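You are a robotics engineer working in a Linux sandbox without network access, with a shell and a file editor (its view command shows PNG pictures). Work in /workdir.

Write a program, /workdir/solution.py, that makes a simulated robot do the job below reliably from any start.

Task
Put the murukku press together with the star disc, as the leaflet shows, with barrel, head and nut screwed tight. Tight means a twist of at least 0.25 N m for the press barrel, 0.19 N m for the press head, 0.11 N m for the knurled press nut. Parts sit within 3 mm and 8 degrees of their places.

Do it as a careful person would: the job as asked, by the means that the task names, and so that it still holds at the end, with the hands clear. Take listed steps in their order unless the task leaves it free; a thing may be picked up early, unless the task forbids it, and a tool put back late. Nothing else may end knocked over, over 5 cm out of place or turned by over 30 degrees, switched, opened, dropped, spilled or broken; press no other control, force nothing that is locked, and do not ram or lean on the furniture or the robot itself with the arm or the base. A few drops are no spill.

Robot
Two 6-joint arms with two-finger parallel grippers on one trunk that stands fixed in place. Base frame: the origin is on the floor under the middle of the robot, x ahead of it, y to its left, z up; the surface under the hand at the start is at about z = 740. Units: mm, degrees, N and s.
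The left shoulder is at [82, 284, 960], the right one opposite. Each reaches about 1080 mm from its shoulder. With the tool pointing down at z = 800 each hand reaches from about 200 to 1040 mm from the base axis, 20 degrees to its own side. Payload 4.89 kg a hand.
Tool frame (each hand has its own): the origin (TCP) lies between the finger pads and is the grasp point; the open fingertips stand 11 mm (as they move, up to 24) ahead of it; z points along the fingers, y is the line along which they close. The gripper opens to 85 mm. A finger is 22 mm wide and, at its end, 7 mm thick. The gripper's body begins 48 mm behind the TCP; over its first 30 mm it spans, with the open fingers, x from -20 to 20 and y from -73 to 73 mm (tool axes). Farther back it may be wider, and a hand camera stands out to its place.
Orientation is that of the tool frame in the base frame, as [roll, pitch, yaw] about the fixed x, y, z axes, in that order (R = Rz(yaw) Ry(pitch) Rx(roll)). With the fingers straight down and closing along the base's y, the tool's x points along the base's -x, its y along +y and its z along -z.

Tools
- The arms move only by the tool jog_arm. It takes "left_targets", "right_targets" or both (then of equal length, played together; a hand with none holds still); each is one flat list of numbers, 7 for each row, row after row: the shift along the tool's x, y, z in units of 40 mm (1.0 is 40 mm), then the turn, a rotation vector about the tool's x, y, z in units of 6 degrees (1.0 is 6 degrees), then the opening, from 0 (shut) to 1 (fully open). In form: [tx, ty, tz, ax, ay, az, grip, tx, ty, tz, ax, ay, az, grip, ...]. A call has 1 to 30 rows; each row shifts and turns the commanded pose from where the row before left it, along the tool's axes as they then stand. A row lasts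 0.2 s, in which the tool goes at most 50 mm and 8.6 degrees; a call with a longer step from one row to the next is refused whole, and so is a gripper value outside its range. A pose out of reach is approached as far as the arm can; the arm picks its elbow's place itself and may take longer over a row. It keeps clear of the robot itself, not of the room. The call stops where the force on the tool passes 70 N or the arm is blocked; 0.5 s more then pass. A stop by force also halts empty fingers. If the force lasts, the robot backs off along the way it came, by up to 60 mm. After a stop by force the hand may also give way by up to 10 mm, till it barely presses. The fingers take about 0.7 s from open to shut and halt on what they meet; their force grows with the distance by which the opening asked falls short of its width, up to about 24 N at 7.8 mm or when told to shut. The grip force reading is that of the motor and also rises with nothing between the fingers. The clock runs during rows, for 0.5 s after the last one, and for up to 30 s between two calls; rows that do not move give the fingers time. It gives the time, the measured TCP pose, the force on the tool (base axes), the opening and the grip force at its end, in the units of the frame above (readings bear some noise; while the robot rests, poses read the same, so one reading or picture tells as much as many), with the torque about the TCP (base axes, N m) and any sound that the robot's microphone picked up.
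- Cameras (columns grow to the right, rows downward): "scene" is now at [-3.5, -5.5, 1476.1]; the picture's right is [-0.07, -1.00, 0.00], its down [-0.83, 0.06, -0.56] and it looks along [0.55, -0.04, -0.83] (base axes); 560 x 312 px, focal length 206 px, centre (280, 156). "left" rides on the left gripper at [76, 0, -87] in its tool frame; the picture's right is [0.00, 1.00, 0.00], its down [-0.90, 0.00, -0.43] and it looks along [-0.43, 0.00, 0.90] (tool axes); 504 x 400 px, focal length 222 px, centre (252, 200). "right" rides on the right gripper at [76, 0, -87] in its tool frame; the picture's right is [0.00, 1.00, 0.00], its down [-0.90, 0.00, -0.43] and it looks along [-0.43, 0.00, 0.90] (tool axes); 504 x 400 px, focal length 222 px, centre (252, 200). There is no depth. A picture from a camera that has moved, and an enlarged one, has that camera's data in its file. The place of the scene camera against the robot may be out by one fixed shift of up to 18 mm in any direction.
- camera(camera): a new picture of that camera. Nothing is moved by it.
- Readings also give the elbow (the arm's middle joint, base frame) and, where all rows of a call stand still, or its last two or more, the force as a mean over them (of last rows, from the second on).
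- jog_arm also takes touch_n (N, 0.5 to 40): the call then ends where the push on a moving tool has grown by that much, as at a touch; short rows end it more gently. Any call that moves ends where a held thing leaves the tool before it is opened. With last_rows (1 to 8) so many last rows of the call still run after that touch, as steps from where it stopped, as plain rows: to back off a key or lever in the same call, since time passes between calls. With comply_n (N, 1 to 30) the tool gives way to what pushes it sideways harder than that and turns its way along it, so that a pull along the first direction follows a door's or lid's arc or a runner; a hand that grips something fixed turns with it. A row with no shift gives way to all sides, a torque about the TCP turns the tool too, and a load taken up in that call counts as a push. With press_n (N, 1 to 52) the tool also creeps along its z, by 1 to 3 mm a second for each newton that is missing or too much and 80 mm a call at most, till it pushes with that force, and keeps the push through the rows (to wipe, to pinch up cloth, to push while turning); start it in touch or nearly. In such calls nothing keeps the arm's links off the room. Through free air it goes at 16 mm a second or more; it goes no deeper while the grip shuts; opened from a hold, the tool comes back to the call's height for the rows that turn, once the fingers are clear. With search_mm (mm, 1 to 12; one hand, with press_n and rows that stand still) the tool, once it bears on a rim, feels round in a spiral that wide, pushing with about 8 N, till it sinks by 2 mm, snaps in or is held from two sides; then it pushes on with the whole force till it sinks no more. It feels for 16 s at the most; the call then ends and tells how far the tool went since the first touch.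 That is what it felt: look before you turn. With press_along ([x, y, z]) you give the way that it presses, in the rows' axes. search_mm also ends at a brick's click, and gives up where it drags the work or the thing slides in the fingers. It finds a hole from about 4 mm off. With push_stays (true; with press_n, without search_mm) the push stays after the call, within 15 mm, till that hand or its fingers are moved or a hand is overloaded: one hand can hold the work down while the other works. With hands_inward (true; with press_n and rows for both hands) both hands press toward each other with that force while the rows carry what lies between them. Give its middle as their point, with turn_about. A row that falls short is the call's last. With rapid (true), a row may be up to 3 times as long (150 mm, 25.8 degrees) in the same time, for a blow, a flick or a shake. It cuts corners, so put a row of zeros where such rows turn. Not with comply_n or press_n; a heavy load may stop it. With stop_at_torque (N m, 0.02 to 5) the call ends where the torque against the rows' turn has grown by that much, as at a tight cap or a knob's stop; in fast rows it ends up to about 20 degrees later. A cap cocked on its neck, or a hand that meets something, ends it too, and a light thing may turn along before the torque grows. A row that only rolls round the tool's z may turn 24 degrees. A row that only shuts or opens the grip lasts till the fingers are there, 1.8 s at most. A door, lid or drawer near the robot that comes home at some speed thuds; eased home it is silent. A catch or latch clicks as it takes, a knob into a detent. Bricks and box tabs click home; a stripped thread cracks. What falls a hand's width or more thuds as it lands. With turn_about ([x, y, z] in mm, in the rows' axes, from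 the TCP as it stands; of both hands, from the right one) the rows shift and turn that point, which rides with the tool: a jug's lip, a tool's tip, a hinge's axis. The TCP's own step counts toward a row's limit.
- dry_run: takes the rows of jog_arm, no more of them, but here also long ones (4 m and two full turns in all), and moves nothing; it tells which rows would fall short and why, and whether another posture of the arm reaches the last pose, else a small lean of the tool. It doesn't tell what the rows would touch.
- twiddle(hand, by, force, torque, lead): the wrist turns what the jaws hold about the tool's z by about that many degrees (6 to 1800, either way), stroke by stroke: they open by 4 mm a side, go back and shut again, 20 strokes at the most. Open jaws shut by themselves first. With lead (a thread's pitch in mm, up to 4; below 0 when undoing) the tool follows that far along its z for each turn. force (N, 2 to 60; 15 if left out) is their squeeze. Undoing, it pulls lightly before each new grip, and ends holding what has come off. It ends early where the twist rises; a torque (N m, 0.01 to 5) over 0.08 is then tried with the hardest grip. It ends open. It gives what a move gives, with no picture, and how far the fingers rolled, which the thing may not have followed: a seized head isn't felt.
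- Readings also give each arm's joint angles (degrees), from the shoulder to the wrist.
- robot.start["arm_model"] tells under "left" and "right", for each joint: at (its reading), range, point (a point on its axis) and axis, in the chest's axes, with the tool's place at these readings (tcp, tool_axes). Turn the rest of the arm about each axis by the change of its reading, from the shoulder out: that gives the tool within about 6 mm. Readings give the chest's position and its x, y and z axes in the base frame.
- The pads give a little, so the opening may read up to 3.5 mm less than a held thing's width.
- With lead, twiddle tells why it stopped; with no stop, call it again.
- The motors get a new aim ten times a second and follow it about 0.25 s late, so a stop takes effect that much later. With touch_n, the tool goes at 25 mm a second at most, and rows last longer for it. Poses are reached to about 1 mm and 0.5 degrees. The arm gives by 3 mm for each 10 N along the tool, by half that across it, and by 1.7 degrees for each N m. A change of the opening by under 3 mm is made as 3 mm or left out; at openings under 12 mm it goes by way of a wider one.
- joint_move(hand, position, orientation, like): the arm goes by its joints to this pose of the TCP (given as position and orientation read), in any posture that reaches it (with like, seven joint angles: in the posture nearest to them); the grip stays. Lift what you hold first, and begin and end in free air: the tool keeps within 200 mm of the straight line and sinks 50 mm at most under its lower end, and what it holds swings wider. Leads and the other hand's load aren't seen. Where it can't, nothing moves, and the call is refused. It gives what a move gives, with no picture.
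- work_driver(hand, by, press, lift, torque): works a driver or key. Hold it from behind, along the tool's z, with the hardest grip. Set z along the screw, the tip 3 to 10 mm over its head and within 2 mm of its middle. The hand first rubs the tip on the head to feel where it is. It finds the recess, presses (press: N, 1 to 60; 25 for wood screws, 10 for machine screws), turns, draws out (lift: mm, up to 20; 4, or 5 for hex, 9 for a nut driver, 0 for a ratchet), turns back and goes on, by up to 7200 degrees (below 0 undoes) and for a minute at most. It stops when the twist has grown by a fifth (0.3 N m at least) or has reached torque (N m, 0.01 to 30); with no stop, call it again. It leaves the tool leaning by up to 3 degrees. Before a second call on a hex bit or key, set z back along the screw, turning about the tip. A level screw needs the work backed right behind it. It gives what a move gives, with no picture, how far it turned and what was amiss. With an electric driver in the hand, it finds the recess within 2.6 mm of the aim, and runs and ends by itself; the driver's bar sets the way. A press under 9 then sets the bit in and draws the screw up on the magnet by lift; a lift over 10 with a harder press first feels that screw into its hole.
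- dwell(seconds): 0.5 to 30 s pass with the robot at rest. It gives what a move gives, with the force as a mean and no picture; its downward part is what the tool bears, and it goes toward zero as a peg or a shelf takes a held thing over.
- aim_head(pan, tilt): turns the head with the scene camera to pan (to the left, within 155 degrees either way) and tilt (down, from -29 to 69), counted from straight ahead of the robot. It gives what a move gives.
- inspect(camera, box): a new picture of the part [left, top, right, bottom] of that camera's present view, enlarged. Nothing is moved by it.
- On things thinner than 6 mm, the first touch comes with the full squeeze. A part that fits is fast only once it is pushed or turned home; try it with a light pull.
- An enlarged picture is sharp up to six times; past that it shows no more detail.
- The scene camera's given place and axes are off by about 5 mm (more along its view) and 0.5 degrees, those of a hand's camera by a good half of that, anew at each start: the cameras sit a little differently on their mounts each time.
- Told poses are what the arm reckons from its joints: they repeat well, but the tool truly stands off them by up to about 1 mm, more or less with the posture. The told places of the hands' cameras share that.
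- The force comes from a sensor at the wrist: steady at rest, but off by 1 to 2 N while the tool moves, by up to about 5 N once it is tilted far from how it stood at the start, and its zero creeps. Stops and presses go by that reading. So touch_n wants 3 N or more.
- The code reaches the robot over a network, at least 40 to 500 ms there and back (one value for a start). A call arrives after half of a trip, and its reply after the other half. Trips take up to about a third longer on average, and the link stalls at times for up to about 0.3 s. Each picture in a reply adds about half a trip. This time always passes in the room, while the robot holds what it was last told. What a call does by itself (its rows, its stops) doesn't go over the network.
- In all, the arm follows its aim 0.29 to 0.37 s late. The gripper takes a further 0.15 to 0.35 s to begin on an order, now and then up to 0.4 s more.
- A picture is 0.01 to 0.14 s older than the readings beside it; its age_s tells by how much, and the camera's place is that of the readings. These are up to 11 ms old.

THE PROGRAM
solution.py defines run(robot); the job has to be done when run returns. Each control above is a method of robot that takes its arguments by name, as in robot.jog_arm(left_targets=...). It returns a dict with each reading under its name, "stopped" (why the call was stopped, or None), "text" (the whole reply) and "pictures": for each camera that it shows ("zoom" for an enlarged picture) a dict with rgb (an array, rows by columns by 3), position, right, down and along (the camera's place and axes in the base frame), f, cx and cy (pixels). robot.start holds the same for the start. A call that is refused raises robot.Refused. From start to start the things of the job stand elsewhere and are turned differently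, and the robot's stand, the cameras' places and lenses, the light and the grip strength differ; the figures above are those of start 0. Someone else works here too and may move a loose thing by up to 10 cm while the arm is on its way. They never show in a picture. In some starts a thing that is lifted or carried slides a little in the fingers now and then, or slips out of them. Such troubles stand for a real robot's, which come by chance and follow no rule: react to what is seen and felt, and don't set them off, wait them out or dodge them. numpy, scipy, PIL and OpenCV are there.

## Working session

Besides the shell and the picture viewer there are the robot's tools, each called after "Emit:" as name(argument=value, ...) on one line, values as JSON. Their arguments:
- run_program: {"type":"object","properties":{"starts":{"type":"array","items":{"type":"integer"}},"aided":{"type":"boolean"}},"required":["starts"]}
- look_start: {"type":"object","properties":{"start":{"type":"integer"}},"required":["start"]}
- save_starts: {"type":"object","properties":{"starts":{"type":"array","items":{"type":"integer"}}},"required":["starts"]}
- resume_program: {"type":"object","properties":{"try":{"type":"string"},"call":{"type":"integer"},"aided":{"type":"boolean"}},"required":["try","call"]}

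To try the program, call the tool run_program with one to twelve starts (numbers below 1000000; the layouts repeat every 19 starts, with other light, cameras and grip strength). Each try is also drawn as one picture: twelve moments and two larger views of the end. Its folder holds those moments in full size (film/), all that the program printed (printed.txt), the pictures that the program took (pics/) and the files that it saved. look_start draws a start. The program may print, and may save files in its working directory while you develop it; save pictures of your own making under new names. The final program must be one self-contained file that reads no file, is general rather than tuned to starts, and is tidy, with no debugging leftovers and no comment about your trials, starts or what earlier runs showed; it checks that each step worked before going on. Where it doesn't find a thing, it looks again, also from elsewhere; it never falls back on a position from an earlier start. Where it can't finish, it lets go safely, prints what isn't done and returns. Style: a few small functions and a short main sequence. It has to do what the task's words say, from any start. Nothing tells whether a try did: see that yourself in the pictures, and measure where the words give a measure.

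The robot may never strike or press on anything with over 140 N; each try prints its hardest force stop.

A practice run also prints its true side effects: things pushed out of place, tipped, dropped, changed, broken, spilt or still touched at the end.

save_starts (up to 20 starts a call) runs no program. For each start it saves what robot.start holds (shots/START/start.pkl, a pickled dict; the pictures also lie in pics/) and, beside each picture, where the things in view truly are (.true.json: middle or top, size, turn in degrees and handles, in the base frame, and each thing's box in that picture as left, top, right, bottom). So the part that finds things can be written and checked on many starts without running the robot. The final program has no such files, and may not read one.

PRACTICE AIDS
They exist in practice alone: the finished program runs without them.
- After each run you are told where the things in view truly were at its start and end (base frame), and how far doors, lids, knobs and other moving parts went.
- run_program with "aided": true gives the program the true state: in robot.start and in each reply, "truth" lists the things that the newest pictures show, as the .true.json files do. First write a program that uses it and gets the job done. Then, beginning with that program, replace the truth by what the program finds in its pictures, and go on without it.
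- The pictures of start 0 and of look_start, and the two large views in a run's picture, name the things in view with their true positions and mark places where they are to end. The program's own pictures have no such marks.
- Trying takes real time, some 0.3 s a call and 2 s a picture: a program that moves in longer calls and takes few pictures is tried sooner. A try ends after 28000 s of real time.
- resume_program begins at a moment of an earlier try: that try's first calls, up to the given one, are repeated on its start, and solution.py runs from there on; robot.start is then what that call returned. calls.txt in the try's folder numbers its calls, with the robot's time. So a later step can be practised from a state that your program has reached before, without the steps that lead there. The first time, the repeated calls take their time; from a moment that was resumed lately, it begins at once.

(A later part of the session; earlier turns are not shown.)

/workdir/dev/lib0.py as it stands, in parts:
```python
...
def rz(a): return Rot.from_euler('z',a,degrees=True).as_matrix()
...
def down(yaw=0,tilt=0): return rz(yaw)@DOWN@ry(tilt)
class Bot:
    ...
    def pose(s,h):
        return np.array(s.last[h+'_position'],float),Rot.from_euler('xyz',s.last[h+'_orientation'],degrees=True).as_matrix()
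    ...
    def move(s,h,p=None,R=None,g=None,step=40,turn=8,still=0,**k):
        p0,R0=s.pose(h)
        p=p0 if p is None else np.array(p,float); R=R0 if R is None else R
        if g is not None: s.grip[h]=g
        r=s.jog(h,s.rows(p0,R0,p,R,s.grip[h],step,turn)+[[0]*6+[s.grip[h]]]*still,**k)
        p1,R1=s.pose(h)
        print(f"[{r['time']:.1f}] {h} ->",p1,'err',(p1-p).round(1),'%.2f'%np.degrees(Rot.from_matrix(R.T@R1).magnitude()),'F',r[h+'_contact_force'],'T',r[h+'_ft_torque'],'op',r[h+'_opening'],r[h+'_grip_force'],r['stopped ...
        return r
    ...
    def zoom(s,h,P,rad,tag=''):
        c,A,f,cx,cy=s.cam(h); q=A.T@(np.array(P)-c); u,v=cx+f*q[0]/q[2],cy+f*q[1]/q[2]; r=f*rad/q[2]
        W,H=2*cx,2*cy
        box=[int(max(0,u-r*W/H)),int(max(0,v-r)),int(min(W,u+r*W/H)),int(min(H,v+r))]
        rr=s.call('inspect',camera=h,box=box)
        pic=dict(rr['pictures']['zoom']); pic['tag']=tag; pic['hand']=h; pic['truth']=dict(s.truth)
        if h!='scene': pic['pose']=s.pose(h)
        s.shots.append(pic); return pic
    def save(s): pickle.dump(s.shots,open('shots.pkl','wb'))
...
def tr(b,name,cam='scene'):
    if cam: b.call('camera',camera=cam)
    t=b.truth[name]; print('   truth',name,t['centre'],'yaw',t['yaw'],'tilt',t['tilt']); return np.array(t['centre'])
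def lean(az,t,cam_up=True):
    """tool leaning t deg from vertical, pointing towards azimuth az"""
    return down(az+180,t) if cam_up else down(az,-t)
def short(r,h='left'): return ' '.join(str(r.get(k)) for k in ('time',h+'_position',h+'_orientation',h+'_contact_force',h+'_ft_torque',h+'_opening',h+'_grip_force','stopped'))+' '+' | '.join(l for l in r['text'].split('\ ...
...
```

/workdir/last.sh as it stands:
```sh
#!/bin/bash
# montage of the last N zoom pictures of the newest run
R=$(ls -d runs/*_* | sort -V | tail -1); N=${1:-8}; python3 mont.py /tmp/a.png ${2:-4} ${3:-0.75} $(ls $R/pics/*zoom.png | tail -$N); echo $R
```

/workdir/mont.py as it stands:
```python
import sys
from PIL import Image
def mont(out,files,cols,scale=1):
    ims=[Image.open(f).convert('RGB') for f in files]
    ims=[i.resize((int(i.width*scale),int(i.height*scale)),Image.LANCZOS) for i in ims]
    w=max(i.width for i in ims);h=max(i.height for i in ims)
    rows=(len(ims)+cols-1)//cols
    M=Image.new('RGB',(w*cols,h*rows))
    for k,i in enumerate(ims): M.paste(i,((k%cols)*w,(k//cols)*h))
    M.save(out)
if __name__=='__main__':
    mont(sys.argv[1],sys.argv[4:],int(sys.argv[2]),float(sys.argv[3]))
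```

Emit:
resume_program(try="014_start0", call=87, aided=true)

```text
start 0: the program ran to its end; ended at 210 s after 13 calls; force stops 0; side effects: press ring is still touched; press barrel is still touched; picture: runs/015_start0/film.png
truly, at the start (base frame, mm): press ring middle [532.0, -63.0, 749.0], turned -107.0 degrees; star disc middle [395.0, 285.0, 758.0], turned 90.0 degrees; press piston middle [522.0, 185.0, 763.0], turned -77.0 degrees; press crank middle [353.0, -382.0, 759.0], turned 23.0 degrees; press washer middle [485.0, 235.0, 757.0], turned 90.0 degrees; crank grip middle [309.0, -326.0, 754.0], turned -150.0 degrees; press barrel middle [604.0, 335.0, 772.0], turned -165.0 degrees; press head middle [485.0, 361.0, 765.0], turned -136.0 degrees; knurled press nut middle [595.0, -342.0, 757.0], turned 47.0 degrees; towel middle [748.0, -164.0, 763.0], its own corners [[807.0, -182.0, 741.0], [778.0, -259.0, 741.0], [778.0, -248.0, 750.0], [782.0, -48.0, 741.0]], 23% lying open; murukku press leaflet middle [789.0, 207.0, 873.0], turned -95.0 degrees; press disc board middle [480.0, 285.0, 748.0], turned -90.0 degrees; ribbon disc middle [395.0, 375.0, 758.0], turned 90.0 degrees; press crank board middle [484.0, -299.0, 744.0], turned -93.0 degrees; sieve disc middle [395.0, 195.0, 758.0], turned 90.0 degrees
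truly, at the end (base frame, mm): press ring middle [530.0, -62.0, 749.0], turned 81.0 degrees; press piston middle [522.0, 185.0, 763.0], turned -77.0 degrees; press crank middle [353.0, -382.0, 759.0], turned 23.0 degrees; press washer middle [485.0, 235.0, 757.0], turned 90.0 degrees; crank grip middle [309.0, -326.0, 754.0], turned -150.0 degrees; press barrel middle [530.0, -62.0, 791.0], turned -126.0 degrees; press head middle [483.0, 362.0, 765.0], turned -153.0 degrees; press crank board middle [484.0, -299.0, 744.0], turned -93.0 degrees; towel middle [748.0, -164.0, 763.0], its own corners [[807.0, -182.0, 741.0], [778.0, -259.0, 741.0], [778.0, -248.0, 750.0], [782.0, -48.0, 741.0]], 23% lying open; sieve disc middle [395.0, 195.0, 758.0], turned 90.0 degrees; press disc board middle [480.0, 285.0, 748.0], turned -90.0 degrees; murukku press leaflet middle [789.0, 207.0, 873.0], turned -95.0 degrees
   truth press ring [529.0, -63.0, 749.0] yaw 84.0 tilt 0
[202.8] left -> [530.  -63.5 847.9] err [-0.1  0.   0. ] 0.00 F [0.5, -1.0, -0.2] T [0.15, 0.06, 0.0] op 48.1 23.6 None dt 4.3
   truth press barrel [529.0, -63.0, 791.0] yaw -119.0 tilt 0
   truth press ring [529.0, -63.0, 749.0] yaw 84.0 tilt 0
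roll 4 {} 204.6 [530.0, -63.5, 847.9] [-179.3, 0.1, 121.1] [0.2, 0.3, -0.1] [-0.04, 0.01, 0.21] 47.5 23.6 None  dt 3
      holder [-0.09, 0.02, -0.21] [0.4, -1.1, 2.2]
      rel -121.0 84.0
roll 4 {} 206.3 [529.9, -63.6, 848.0] [-179.5, 0.1, 117.1] [1.0, 0.0, -0.7] [-0.02, 0.14, 0.09] 47.2 22.6 None  dt 3
      holder [-0.08, -0.09, -0.15] [0.2, -1.9, 1.9]
      rel -121.0 84.0
roll 4 {} 208.1 [530.0, -63.0, 848.0] [-179.5, 0.0, 113.4] [0.5, 0.8, -0.2] [0.07, 0.07, 0.31] 47.2 22.2 None  dt 4
      holder [-0.13, -0.01, -0.35] [0.0, -4.1, 2.2]
      rel -123.0 82.0
roll 4 {} 209.9 [530.3, -62.7, 847.8] [-179.5, 0.3, 109.6] [0.5, -0.3, 0.2] [0.09, 0.07, 0.52] 47.2 22.3 None  dt 3
      holder [-0.1, 0.06, -0.51] [0.6, -2.6, 2.1]
      rel -126.0 81.0
```

```bash
cd /workdir
cat > dev/e6.py <<'E'
def run(robot):
    b=Bot(robot); h='left'; b.grip[h]=0; H='right'; b.grip[H]=0
    b.move(h,g=.75,still=1); b.move(H,g=1,still=1)
    b.move(H,b.pose(H)[0]+[0,-80,50]); b.move(h,b.pose(h)[0]+[0,0,50])
    Q=tr(b,'press piston')
    b.move(h,[Q[0],Q[1],900],down(),g=.45); b.move(h,[Q[0],Q[1],830]); Q=tr(b,'press piston',h)
    b.move(h,[Q[0],Q[1],805]); b.move(h,[Q[0],Q[1],792],down())
    b.move(h,g=0,still=1)
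    b.move(h,[Q[0],Q[1],900]); G=tr(b,'press barrel')
    b.move(h,[G[0],G[1],900],down()); b.move(h,[G[0],G[1],890],down());b.move(h,[G[0],G[1],884],down()); b.zoom(h,G+[0,0,50],45)
    b.move(h,[G[0],G[1],840],down(),step=3,touch_n=4);  b.zoom(h,G+[0,0,50],45)
    b.move(h,b.pose(h)[0]+[0,0,2]); r=b.move(h,g=.27,still=4); print(short(r))
    b.move(h,[G[0]+30,G[1],910],down(0,25)); b.zoom(h,G+[0,0,20],45); tr(b,'press piston',None)
    C=tr(b,'press head')
    b.move(h,[C[0],C[1],900],down(),g=1)
    for t in (25,-15):
        R=down(0,t); b.move(h,C-R[:,2]*80,R); b.zoom(h,C,60)
    b.save()
E
cat dev/lib0.py dev/e6.py > solution.py
```

```text
(no output)
```

Emit:
resume_program(try="015_start0", call=100, aided=true)

```text
start 0: the program ran to its end; ended at 247 s after 29 calls; force stops 0; side effects: none; picture: runs/016_start0/film.png
truly, at the start (base frame, mm): press ring middle [532.0, -63.0, 749.0], turned -107.0 degrees; star disc middle [395.0, 285.0, 758.0], turned 90.0 degrees; press piston middle [522.0, 185.0, 763.0], turned -77.0 degrees; press crank middle [353.0, -382.0, 759.0], turned 23.0 degrees; press washer middle [485.0, 235.0, 757.0], turned 90.0 degrees; crank grip middle [309.0, -326.0, 754.0], turned -150.0 degrees; press barrel middle [604.0, 335.0, 772.0], turned -165.0 degrees; press head middle [485.0, 361.0, 765.0], turned -136.0 degrees; knurled press nut middle [595.0, -342.0, 757.0], turned 47.0 degrees; towel middle [748.0, -164.0, 763.0], its own corners [[807.0, -182.0, 741.0], [778.0, -259.0, 741.0], [778.0, -248.0, 750.0], [782.0, -48.0, 741.0]], 23% lying open; murukku press leaflet middle [789.0, 207.0, 873.0], turned -95.0 degrees; press disc board middle [480.0, 285.0, 748.0], turned -90.0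 degrees; ribbon disc middle [395.0, 375.0, 758.0], turned 90.0 degrees; press crank board middle [484.0, -299.0, 744.0], turned -93.0 degrees; sieve disc middle [395.0, 195.0, 758.0], turned 90.0 degrees
truly, at the end (base frame, mm): press ring middle [530.0, -62.0, 749.0], turned 81.0 degrees; press piston middle [531.0, -62.0, 761.0], turned -82.0 degrees; press crank middle [353.0, -382.0, 759.0], turned 23.0 degrees; press washer middle [485.0, 235.0, 757.0], turned 90.0 degrees; crank grip middle [309.0, -326.0, 754.0], turned -150.0 degrees; press barrel middle [530.0, -62.0, 791.0], turned -125.0 degrees; press head middle [483.0, 362.0, 765.0], turned -153.0 degrees; ribbon disc middle [395.0, 375.0, 758.0], turned 90.0 degrees; press disc board middle [480.0, 285.0, 748.0], turned -90.0 degrees; press crank board middle [484.0, -299.0, 744.0], turned -93.0 degrees; sieve disc middle [395.0, 195.0, 758.0], turned 90.0 degrees; towel middle [748.0, -164.0, 763.0], its own corners [[807.0, -182.0, 741.0], [778.0, -259.0, 741.0], [778.0, -248.0, 750.0], [782.0, -48.0, 741.0]], 23% lying open; murukku press leaflet middle [789.0, 207.0, 873.0], turned -95.0 degrees
 185.6 899.7] err [-1.1  0.6 -0.3] 0.32 F [0.5, -0.4, -0.6] T [0.05, 0.06, 0.01] op 38.9 0.0 None dt 1.5
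[219.9] left -> [521.4 184.2 830.8] err [-0.6 -0.8  0.8] 0.30 F [0.7, -0.9, 0.0] T [0.12, 0.09, 0.0] op 38.9 0.0 None dt 0.6
   truth press piston [522.0, 185.0, 763.0] yaw -77.0 tilt 0
[221.1] left -> [522.8 185.6 805.2] err [0.8 0.6 0.2] 0.00 F [0.4, -0.3, 0.0] T [0.04, 0.05, 0.0] op 38.9 0.1 None dt 0.6
[222.2] left -> [521.8 184.6 791.7] err [-0.2 -0.4 -0.3] 0.37 F [0.8, -0.7, 0.7] T [0.11, 0.11, 0.01] op 38.9 0.1 None dt 0.7
[223.9] left -> [521.9 184.5 791.5] err [ 0.1 -0.1 -0.2] 0.14 F [0.9, -1.0, 0.1] T [0.13, 0.13, 0.01] op 15.7 23.1 None dt 1.8
[225.3] left -> [521.9 185.8 900.1] err [-0.1  0.8  0.1] 0.00 F [0.5, -0.2, -0.5] T [0.02, 0.06, -0.01] op 15.7 23.9 None dt 1.7
   truth press barrel [530.0, -62.0, 791.0] yaw -125.0 tilt 0
[227.8] left -> [529.7 -62.9 899.8] err [-0.3 -0.9 -0.2] 0.25 F [-0.5, 0.2, -0.7] T [-0.02, -0.08, 0.01] op 15.7 23.2 None dt 2.9
[228.8] left -> [530.  -61.8 890.4] err [0.  0.2 0.4] 0.42 F [0.6, 0.1, -0.6] T [-0.03, 0.08, 0.01] op 15.7 23.9 None dt 1.1
[229.7] left -> [529.9 -62.2 884.1] err [-0.1 -0.2  0.1] 0.25 F [0.6, -0.8, 0.0] T [0.09, 0.07, 0.01] op 15.7 24.2 None dt 1.0
[233.4] left -> [530.1 -61.4 849.5] err [0.1 0.6 9.5] 0.45 F [0.1, -0.1, -0.1] T [0.09, 0.09, 0.02] op 15.7 23.8 stopped in row 14 (left hand): the force on the tool changed by as much as was asked; the commanded pose now lies on the row's line, as far along as the tool got dt 4.0
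[234.6] left -> [529.9 -61.7 851.6] err [-0.2 -0.3  0.1] 0.00 F [-0.4, -0.5, -0.3] T [0.07, -0.06, 0.0] op 15.7 24.2 None dt 1.6
[237.6] left -> [530.2 -61.7 852.1] err [0.3 0.  0.5] 0.50 F [0.1, -0.9, 0.2] T [0.11, 0.1, 0.01] op 23.6 0.0 None dt 4.2
237.6 [530.2, -61.7, 852.1] [-179.6, -0.5, -179.8] [0.1, -0.9, 0.2] [0.11, 0.1, 0.01] 23.6 0.0 None 
[239.1] left -> [559.6 -62.3 910. ] err [-0.4 -0.3  0. ] 0.32 F [1.0, -1.8, -2.0] T [0.2, 0.23, -0.1] op 23.6 0.0 None dt 1.9
   truth press piston [531.0, -62.0, 761.0] yaw -82.0 tilt 0
   truth press head [483.0, 362.0, 765.0] yaw -153.0 tilt 109
[242.7] left -> [484.8 362.1 900.4] err [1.8 0.1 0.4] 0.22 F [0.4, -1.3, -0.4] T [0.18, 0.04, 0.0] op 85.1 0.0 None dt 1.9
[244.2] left -> [516.7 362.1 837.2] err [-0.1  0.1 -0.3] 0.36 F [1.0, -1.9, -1.8] T [0.2, 0.21, -0.09] op 85.1 0.1 None dt 0.9
[246.4] left -> [462.7 362.8 841.9] err [ 0.4  0.8 -0.4] 0.39 F [0.2, 0.2, -0.1] T [-0.02, 0.03, -0.02] op 85.1 0.1 None dt 1.2
```

```bash
cd /workdir; ./last.sh 5 5 .75
```

```text
runs/016_start0
```

View /tmp/a.png

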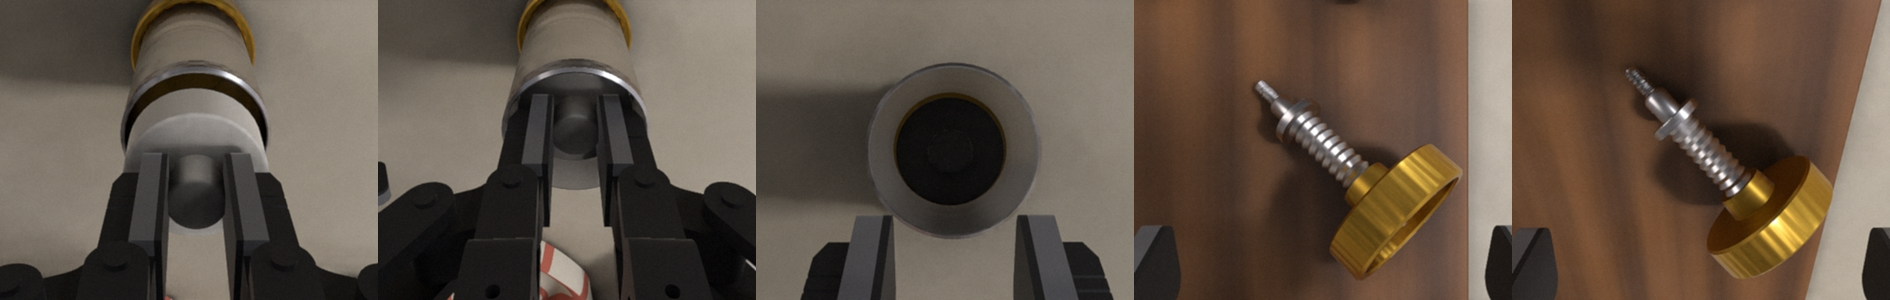

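```bash
cd /workdir
cat > dev/e6.py <<'E'
def run(robot):
    b=Bot(robot); h='left'; H='right'
    C=tr(b,'press head'); az=-134
    a=rz(az)@[np.cos(np.radians(19)),0,-np.sin(np.radians(19))]
    K=C-36*a
    R=lean(az+180,44,True); z=R[:,2]
    P=K-z*6
    b.move(h,P-z*70+[0,0,20],R); print(b.last['left_joint angles']); b.move(h,P-z*40,R); b.move(h,P,R,step=10); b.zoom(h,K,50)
    b.move(h,g=0,still=1); b.move(h,P+[0,0,110]); b.zoom(h,K+[0,0,110],50)
    G=tr(b,'press barrel')
    b.move(h,[480,150,920],lean(-30,30,True))
    b.move(h,[480,100,920],down(-90))
    R=lean(-95,65,False); z=R[:,2]
    P=np.array([G[0],G[1],836+9])-z*6
    b.move(h,P+[0,30,30],R); print(b.last['left_joint angles']); tr(b,'press head')
    b.move(h,P+[0,0,12],R); b.move(h,P+[0,0,6],R); Cn=tr(b,'press head'); b.zoom(h,G+[0,0,40],70); b.zoom(H,G+[0,0,60],70)
    P[:2]+=G[:2]-Cn[:2]
    b.move(h,P+[0,0,3],R)
    b.move(h,P+[0,0,-20],R,step=2,touch_n=4); tr(b,'press head'); tr(b,'press barrel',None); b.zoom(H,G+[0,0,60],70)
    b.move(h,g=1,still=1); tr(b,'press head')
    b.move(h,b.pose(h)[0]-z*70);  b.zoom(H,G+[0,0,60],70)
    b.save()
E
cat dev/lib0.py dev/e6.py > solution.py
```

```text
(no output)
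```

Emit:
resume_program(try="016_start0", call=129, aided=true)

```text
start 0: the program ran to its end; ended at 276 s after 26 calls; force stops 0; side effects: none; picture: runs/017_start0/film.png
truly, at the start (base frame, mm): press ring middle [532.0, -63.0, 749.0], turned -107.0 degrees; star disc middle [395.0, 285.0, 758.0], turned 90.0 degrees; press piston middle [522.0, 185.0, 763.0], turned -77.0 degrees; press crank middle [353.0, -382.0, 759.0], turned 23.0 degrees; press washer middle [485.0, 235.0, 757.0], turned 90.0 degrees; crank grip middle [309.0, -326.0, 754.0], turned -150.0 degrees; press barrel middle [604.0, 335.0, 772.0], turned -165.0 degrees; press head middle [485.0, 361.0, 765.0], turned -136.0 degrees; knurled press nut middle [595.0, -342.0, 757.0], turned 47.0 degrees; towel middle [748.0, -164.0, 763.0], its own corners [[807.0, -182.0, 741.0], [778.0, -259.0, 741.0], [778.0, -248.0, 750.0], [782.0, -48.0, 741.0]], 23% lying open; murukku press leaflet middle [789.0, 207.0, 873.0], turned -95.0 degrees; press disc board middle [480.0, 285.0, 748.0], turned -90.0 degrees; ribbon disc middle [395.0, 375.0, 758.0], turned 90.0 degrees; press crank board middle [484.0, -299.0, 744.0], turned -93.0 degrees; sieve disc middle [395.0, 195.0, 758.0], turned 90.0 degrees
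truly, at the end (base frame, mm): press ring middle [530.0, -62.0, 749.0], turned 81.0 degrees; press crank middle [353.0, -382.0, 759.0], turned 23.0 degrees; press washer middle [485.0, 235.0, 757.0], turned 90.0 degrees; crank grip middle [309.0, -326.0, 754.0], turned -150.0 degrees; press barrel middle [530.0, -62.0, 791.0], turned -125.0 degrees; press head middle [530.0, -62.0, 875.0], turned 92.0 degrees; press crank board middle [484.0, -299.0, 744.0], turned -93.0 degrees; towel middle [748.0, -164.0, 763.0], its own corners [[807.0, -182.0, 741.0], [778.0, -259.0, 741.0], [778.0, -248.0, 750.0], [782.0, -48.0, 741.0]], 23% lying open; sieve disc middle [395.0, 195.0, 758.0], turned 90.0 degrees; press disc board middle [480.0, 285.0, 748.0], turned -90.0 degrees; murukku press leaflet middle [789.0, 207.0, 873.0], turned -95.0 degrees; ribbon disc middle [395.0, 375.0, 758.0], turned 90.0 degrees
   truth press head [483.0, 362.0, 765.0] yaw -153.0 tilt 109
[251.3] left -> [469.1 348.3 851.1] err [-0.9 -0.2 -0.3] 0.29 F [0.7, 0.8, 3.4] T [-0.33, 0.35, -0.02] op 85.1 0.0 None dt 3.4
[11.0, 20.0, 0.0, 146.7, 194.5, 125.9, -132.2]
[252.4] left -> [484.9 363.8 809.6] err [ 0.5  0.3 -0.2] 0.22 F [0.7, 0.2, 3.0] T [-0.24, 0.31, 0.03] op 85.1 0.1 None dt 0.8
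[254.0] left -> [503.5 382.9 781.2] err [-0.2 -0.6  0.2] 0.31 F [0.0, 1.0, 2.7] T [-0.29, 0.21, -0.07] op 85.1 0.0 None dt 1.4
[256.6] left -> [503.5 382.8 781.3] err [ 0.  -0.1  0.1] 0.00 F [0.1, 0.8, 2.6] T [-0.27, 0.21, -0.06] op 56.3 24.2 None dt 3.4
[258.0] left -> [503.1 383.2 890.4] err [-0.6 -0.3 -0.6] 0.08 F [0.8, 0.2, 0.3] T [-0.18, 0.27, 0.02] op 56.3 24.0 None dt 2.0
   truth press barrel [530.0, -62.0, 791.0] yaw -125.0 tilt 0
[260.6] left -> [488.2 230.8 910.5] err [ 8.2 80.8 -9.5] 27.12 F [0.2, 1.0, 0.2] T [-0.09, 0.22, -0.12] op 56.3 23.5 None dt 2.6
[263.9] left -> [480.3  99.9 919.5] err [ 0.3 -0.1 -0.5] 0.41 F [0.8, -0.1, -2.0] T [0.04, 0.12, 0.0] op 56.3 24.0 None dt 4.0
[266.5] left -> [531.3 -26.4 878.9] err [0.8 0.2 1.4] 0.27 F [0.7, 0.1, -2.5] T [-0.08, 0.11, -0.18] op 56.3 24.0 None dt 3.1
[10.5, 35.2, 0.0, 117.4, 164.7, 25.4, -76.8]
   truth press head [531.0, -32.0, 911.0] yaw 92.0 tilt 0
[267.7] left -> [530.4 -56.7 858.1] err [-0.1 -0.1 -1.4] 0.15 F [1.2, 0.1, -3.2] T [-0.16, 0.13, -0.23] op 56.3 23.6 None dt 1.4
[268.6] left -> [530.3 -56.5 854.4] err [-0.2  0.1  0.9] 0.42 F [1.6, -0.1, -3.0] T [-0.12, 0.16, -0.28] op 56.3 23.9 None dt 1.1
   truth press head [530.0, -63.0, 887.0] yaw 92.0 tilt 1
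[270.2] left -> [530.5 -55.4 849.7] err [ 0.   0.2 -0.8] 0.15 F [1.9, -0.4, -2.8] T [-0.08, 0.16, -0.31] op 56.3 23.6 None dt 1.2
[272.2] left -> [530.7 -55.6 842.4] err [ 0.2 -0.  14.9] 0.30 F [1.2, -0.6, -0.7] T [-0.1, 0.19, -0.2] op 56.3 23.8 stopped in row 7 (left hand): the force on the tool changed by as much as was asked; the commanded pose now lies on the row's line, as far along as the tool got dt 3.1
   truth press head [530.0, -62.0, 875.0] yaw 92.0 tilt 0
   truth press barrel [530.0, -62.0, 791.0] yaw -125.0 tilt 0
[274.4] left -> [530.8 -55.6 842.4] err [0.1 0.  0. ] 0.00 F [1.2, -0.6, -0.7] T [-0.06, 0.13, -0.23] op 84.8 0.0 None dt 2.3
   truth press head [530.0, -62.0, 875.0] yaw 92.0 tilt 0
[275.8] left -> [535.8   8.2 872.3] err [-0.5  0.6  0.3] 0.14 F [1.8, -0.6, -0.5] T [-0.02, 0.15, -0.32] op 84.8 0.0 None dt 0.8
```

```bash
cd /workdir; ./last.sh 6 6 .6; cut -c1-150 runs/017_start0/printed.txt | head -12
```

```text
runs/017_start0
   truth press head [483.0, 362.0, 765.0] yaw -153.0 tilt 109
[251.3] left -> [469.1 348.3 851.1] err [-0.9 -0.2 -0.3] 0.29 F [0.7, 0.8, 3.4] T [-0.33, 0.35, -0.02] op 85.1 0.0 None dt 3.4
[11.0, 20.0, 0.0, 146.7, 194.5, 125.9, -132.2]
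[252.4] left -> [484.9 363.8 809.6] err [ 0.5  0.3 -0.2] 0.22 F [0.7, 0.2, 3.0] T [-0.24, 0.31, 0.03] op 85.1 0.1 None dt 0.8
[254.0] left -> [503.5 382.9 781.2] err [-0.2 -0.6  0.2] 0.31 F [0.0, 1.0, 2.7] T [-0.29, 0.21, -0.07] op 85.1 0.0 None dt 1.4
[256.6] left -> [503.5 382.8 781.3] err [ 0.  -0.1  0.1] 0.00 F [0.1, 0.8, 2.6] T [-0.27, 0.21, -0.06] op 56.3 24.2 None dt 3.4
[258.0] left -> [503.1 383.2 890.4] err [-0.6 -0.3 -0.6] 0.08 F [0.8, 0.2, 0.3] T [-0.18, 0.27, 0.02] op 56.3 24.0 None dt 2.0
   truth press barrel [530.0, -62.0, 791.0] yaw -125.0 tilt 0
[260.6] left -> [488.2 230.8 910.5] err [ 8.2 80.8 -9.5] 27.12 F [0.2, 1.0, 0.2] T [-0.09, 0.22, -0.12] op 56.3 23.5 None dt 2.6
[263.9] left -> [480.3  99.9 919.5] err [ 0.3 -0.1 -0.5] 0.41 F [0.8, -0.1, -2.0] T [0.04, 0.12, 0.0] op 56.3 24.0 None dt 4.0
[266.5] left -> [531.3 -26.4 878.9] err [0.8 0.2 1.4] 0.27 F [0.7, 0.1, -2.5] T [-0.08, 0.11, -0.18] op 56.3 24.0 None dt 3.1
[10.5, 35.2, 0.0, 117.4, 164.7, 25.4, -76.8]
```

View /tmp/a.png

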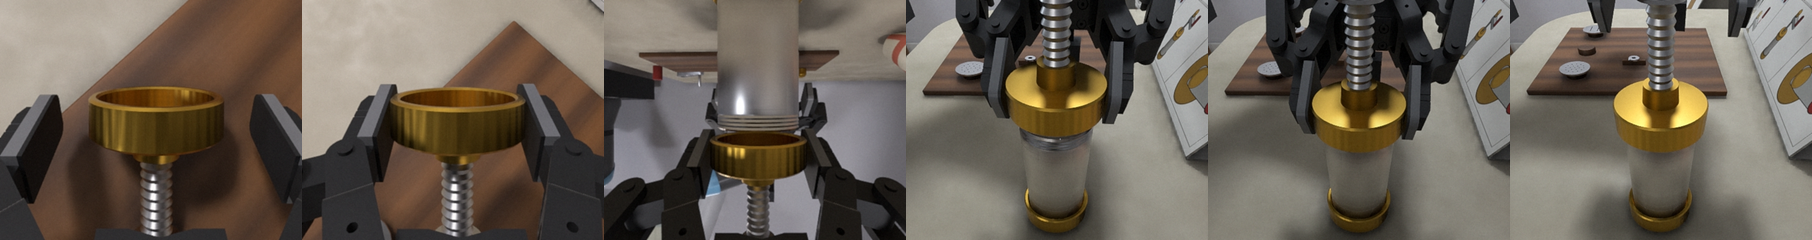

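```bash
cd /workdir; cat dev/lib0.py; cat dev/e6.py; cat dev/viz.py; ls runs dev
```

```text
import numpy as np, pickle, time
from scipy.spatial.transform import Rotation as Rot
DOWN=np.diag([-1.,1.,-1.])
def rz(a): return Rot.from_euler('z',a,degrees=True).as_matrix()
def ry(a): return Rot.from_euler('y',a,degrees=True).as_matrix()
def rx(a): return Rot.from_euler('x',a,degrees=True).as_matrix()
def down(yaw=0,tilt=0): return rz(yaw)@DOWN@ry(tilt)
class Bot:
    def __init__(s,robot):
        s.r=robot; s.last=dict(robot.start); s.truth={}; s.note(robot.start); s.grip={'left':1.,'right':1.}; s.shots=[]
    def note(s,r):
        s.last.update({k:v for k,v in r.items()})
        tr=r.get('truth')
        if tr:
            for t in (tr['things'] if isinstance(tr,dict) else tr): s.truth[t['name']]=t
        return r
    def call(s,name,**k):
        t=time.time(); r=s.note(getattr(s.r,name)(**k)); s.dt=time.time()-t
        return r
    def pose(s,h):
        return np.array(s.last[h+'_position'],float),Rot.from_euler('xyz',s.last[h+'_orientation'],degrees=True).as_matrix()
    def rows(s,p0,R0,p1,R1,g,step=40,turn=8):
        rv=Rot.from_matrix(R0.T@R1).as_rotvec()
        n=max(1,int(np.ceil(max(np.linalg.norm(p1-p0)/step,np.degrees(np.linalg.norm(rv))/turn))))
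        out=[]
        for i in range(n):
            Ri=R0@Rot.from_rotvec(rv*i/n).as_matrix()
            out.append([*(Ri.T@(p1-p0)/n/40),*(np.degrees(rv)/n/6),g])
        return out
    def jog(s,h,rows,**k):
        for i in range(0,len(rows),30):
            r=s.call('jog_arm',**{h+'_targets':[float(x) for x in np.ravel(rows[i:i+30])]},**k)
            if r['stopped']: break
        return r
    def move(s,h,p=None,R=None,g=None,step=40,turn=8,still=0,**k):
        p0,R0=s.pose(h)
        p=p0 if p is None else np.array(p,float); R=R0 if R is None else R
        if g is not None: s.grip[h]=g
        r=s.jog(h,s.rows(p0,R0,p,R,s.grip[h],step,turn)+[[0]*6+[s.grip[h]]]*still,**k)
        p1,R1=s.pose(h)
        print(f"[{r['time']:.1f}] {h} ->",p1,'err',(p1-p).round(1),'%.2f'%np.degrees(Rot.from_matrix(R.T@R1).magnitude()),'F',r[h+'_contact_force'],'T',r[h+'_ft_torque'],'op',r[h+'_opening'],r[h+'_grip_force'],r['stopped'],'dt %.1f'%s.dt)
        return r
    def cam(s,h):
        if h=='scene':
            c=s.call('camera',camera='scene')['pictures']['scene']; return c['position'],np.array([c['right'],c['down'],c['along']]).T,c['f'],c['cx'],c['cy']
        p,R=s.pose(h)
        return p+R@[76,0,-87],R@np.array([[0,1,0],[-.9025,0,-.4306],[-.4306,0,.9025]]).T,222.1,252,200
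    def zoom(s,h,P,rad,tag=''):
        c,A,f,cx,cy=s.cam(h); q=A.T@(np.array(P)-c); u,v=cx+f*q[0]/q[2],cy+f*q[1]/q[2]; r=f*rad/q[2]
        W,H=2*cx,2*cy
        box=[int(max(0,u-r*W/H)),int(max(0,v-r)),int(min(W,u+r*W/H)),int(min(H,v+r))]
        rr=s.call('inspect',camera=h,box=box)
        pic=dict(rr['pictures']['zoom']); pic['tag']=tag; pic['hand']=h; pic['truth']=dict(s.truth)
        if h!='scene': pic['pose']=s.pose(h)
        s.shots.append(pic); return pic
    def save(s): pickle.dump(s.shots,open('shots.pkl','wb'))
def chain(model,q):
    R=np.eye(3);t=np.zeros(3);pts=[];axs=[]
    for p,a,d in zip(model['point'],model['axis'],np.array(q)-model['at']):
        p=np.array(p);a=np.array(a)
        pts.append(R@p+t+[0,0,960]);axs.append(R@a)
        Rj=Rot.from_rotvec(a*np.radians(d)).as_matrix()
        t=t+R@(p-Rj@p);R=R@Rj
    return np.array(pts),np.array(axs),R@model['tcp']+t+[0,0,960],R@np.array(model['tool_axes']).T
np.set_printoptions(precision=1,suppress=True,linewidth=200)
def tip(w): return 11+np.sqrt(57.15**2-(w/2-6)**2)-43.97
def tr(b,name,cam='scene'):
    if cam: b.call('camera',camera=cam)
    t=b.truth[name]; print('   truth',name,t['centre'],'yaw',t['yaw'],'tilt',t['tilt']); return np.array(t['centre'])
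def lean(az,t,cam_up=True):
    """tool leaning t deg from vertical, pointing towards azimuth az"""
    return down(az+180,t) if cam_up else down(az,-t)
def short(r,h='left'): return ' '.join(str(r.get(k)) for k in ('time',h+'_position',h+'_orientation',h+'_contact_force',h+'_ft_torque',h+'_opening',h+'_grip_force','stopped'))+' '+' | '.join(l for l in r['text'].split('\n') if not l.startswith(('right','left','chest','head pan','time','stopped')))
def roll(b,h,deg,per,g,**k):
    n=int(np.ceil(abs(deg)/per))
    r=b.jog(h,[[0,0,0,0,0,deg/n/6,g]]*n,**k); print('roll',deg,k,short(r,h),'dt %.0f'%b.dt); return r
def run(robot):
    b=Bot(robot); h='left'; H='right'
    C=tr(b,'press head'); az=-134
    a=rz(az)@[np.cos(np.radians(19)),0,-np.sin(np.radians(19))]
    K=C-36*a
    R=lean(az+180,44,True); z=R[:,2]
    P=K-z*6
    b.move(h,P-z*70+[0,0,20],R); print(b.last['left_joint angles']); b.move(h,P-z*40,R); b.move(h,P,R,step=10); b.zoom(h,K,50)
    b.move(h,g=0,still=1); b.move(h,P+[0,0,110]); b.zoom(h,K+[0,0,110],50)
    G=tr(b,'press barrel')
    b.move(h,[480,150,920],lean(-30,30,True))
    b.move(h,[480,100,920],down(-90))
    R=lean(-95,65,False); z=R[:,2]
    P=np.array([G[0],G[1],836+9])-z*6
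    b.move(h,P+[0,30,30],R); print(b.last['left_joint angles']); tr(b,'press head')
    b.move(h,P+[0,0,12],R); b.move(h,P+[0,0,6],R); Cn=tr(b,'press head'); b.zoom(h,G+[0,0,40],70); b.zoom(H,G+[0,0,60],70)
    P[:2]+=G[:2]-Cn[:2]
    b.move(h,P+[0,0,3],R)
    b.move(h,P+[0,0,-20],R,step=2,touch_n=4); tr(b,'press head'); tr(b,'press barrel',None); b.zoom(H,G+[0,0,60],70)
    b.move(h,g=1,still=1); tr(b,'press head')
    b.move(h,b.pose(h)[0]-z*70);  b.zoom(H,G+[0,0,60],70)
    b.save()
import numpy as np, cv2, pickle
def proj(pic,P):
    q=(np.asarray(P,float)-pic['position'])@np.array([pic['right'],pic['down'],pic['along']]).T
    return np.stack([pic['cx']+pic['f']*q[...,0]/q[...,2],pic['cy']+pic['f']*q[...,1]/q[...,2]],-1)
def ray(pic,u,v):
    d=pic['along']+(u-pic['cx'])/pic['f']*pic['right']+(v-pic['cy'])/pic['f']*pic['down']; return d/np.linalg.norm(d)
def tri(obs):
    A=np.zeros((3,3));b=np.zeros(3)
    for pic,u,v in obs:
        d=ray(pic,u,v);M=np.eye(3)-np.outer(d,d);A+=M;b+=M@pic['position']
    return np.linalg.solve(A,b)
def rect(pic,O,ex,ey,xr,yr,s=10,grid=5,gain=1.3):
    xs=np.arange(xr[0],xr[1],1/s);ys=np.arange(yr[0],yr[1],1/s)
    P=np.array(O)+xs[None,:,None]*np.array(ex)+ys[:,None,None]*np.array(ey)
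    uv=(proj(pic,P)-.5).astype(np.float32)
    im=cv2.remap(np.ascontiguousarray(pic['rgb'][...,::-1]),uv[...,0],uv[...,1],cv2.INTER_CUBIC)
    im=np.clip(im*gain,0,255).astype(np.uint8); o=im.copy()
    for x in range(int(np.ceil(xr[0]/grid))*grid,int(xr[1]),grid):
        X=int(round((x-xr[0])*s));cv2.line(o,(X,0),(X,9999),(0,255,0),1);cv2.putText(im,str(x),(X+1,10),0,.35,(255,255,255))
    for y in range(int(np.ceil(yr[0]/grid))*grid,int(yr[1]),grid):
        Y=int(round((y-yr[0])*s));cv2.line(o,(0,Y),(9999,Y),(0,255,0),1);cv2.putText(im,str(y),(1,Y-1),0,.35,(255,255,255))
    return cv2.addWeighted(im,.75,o,.25,0)
def tile(ims,cols):
    h=max(i.shape[0] for i in ims);w=max(i.shape[1] for i in ims)
    M=np.zeros((h*((len(ims)+cols-1)//cols),w*cols,3),np.uint8)
    for k,i in enumerate(ims): M[(k//cols)*h:(k//cols)*h+i.shape[0],(k%cols)*w:(k%cols)*w+i.shape[1]]=i
    return M
dev:
e1.py
e2.py
e3.py
e4.py
e5.py
e6.py
e7.py
lib0.py
viz.py

runs:
002_start1
003_start0
004_start0
005_start0
006_start0
007_start0
008_start0
009_start0
010_start0
011_start0
012_start0
013_start0
014_start0
015_start0
016_start0
017_start0
```

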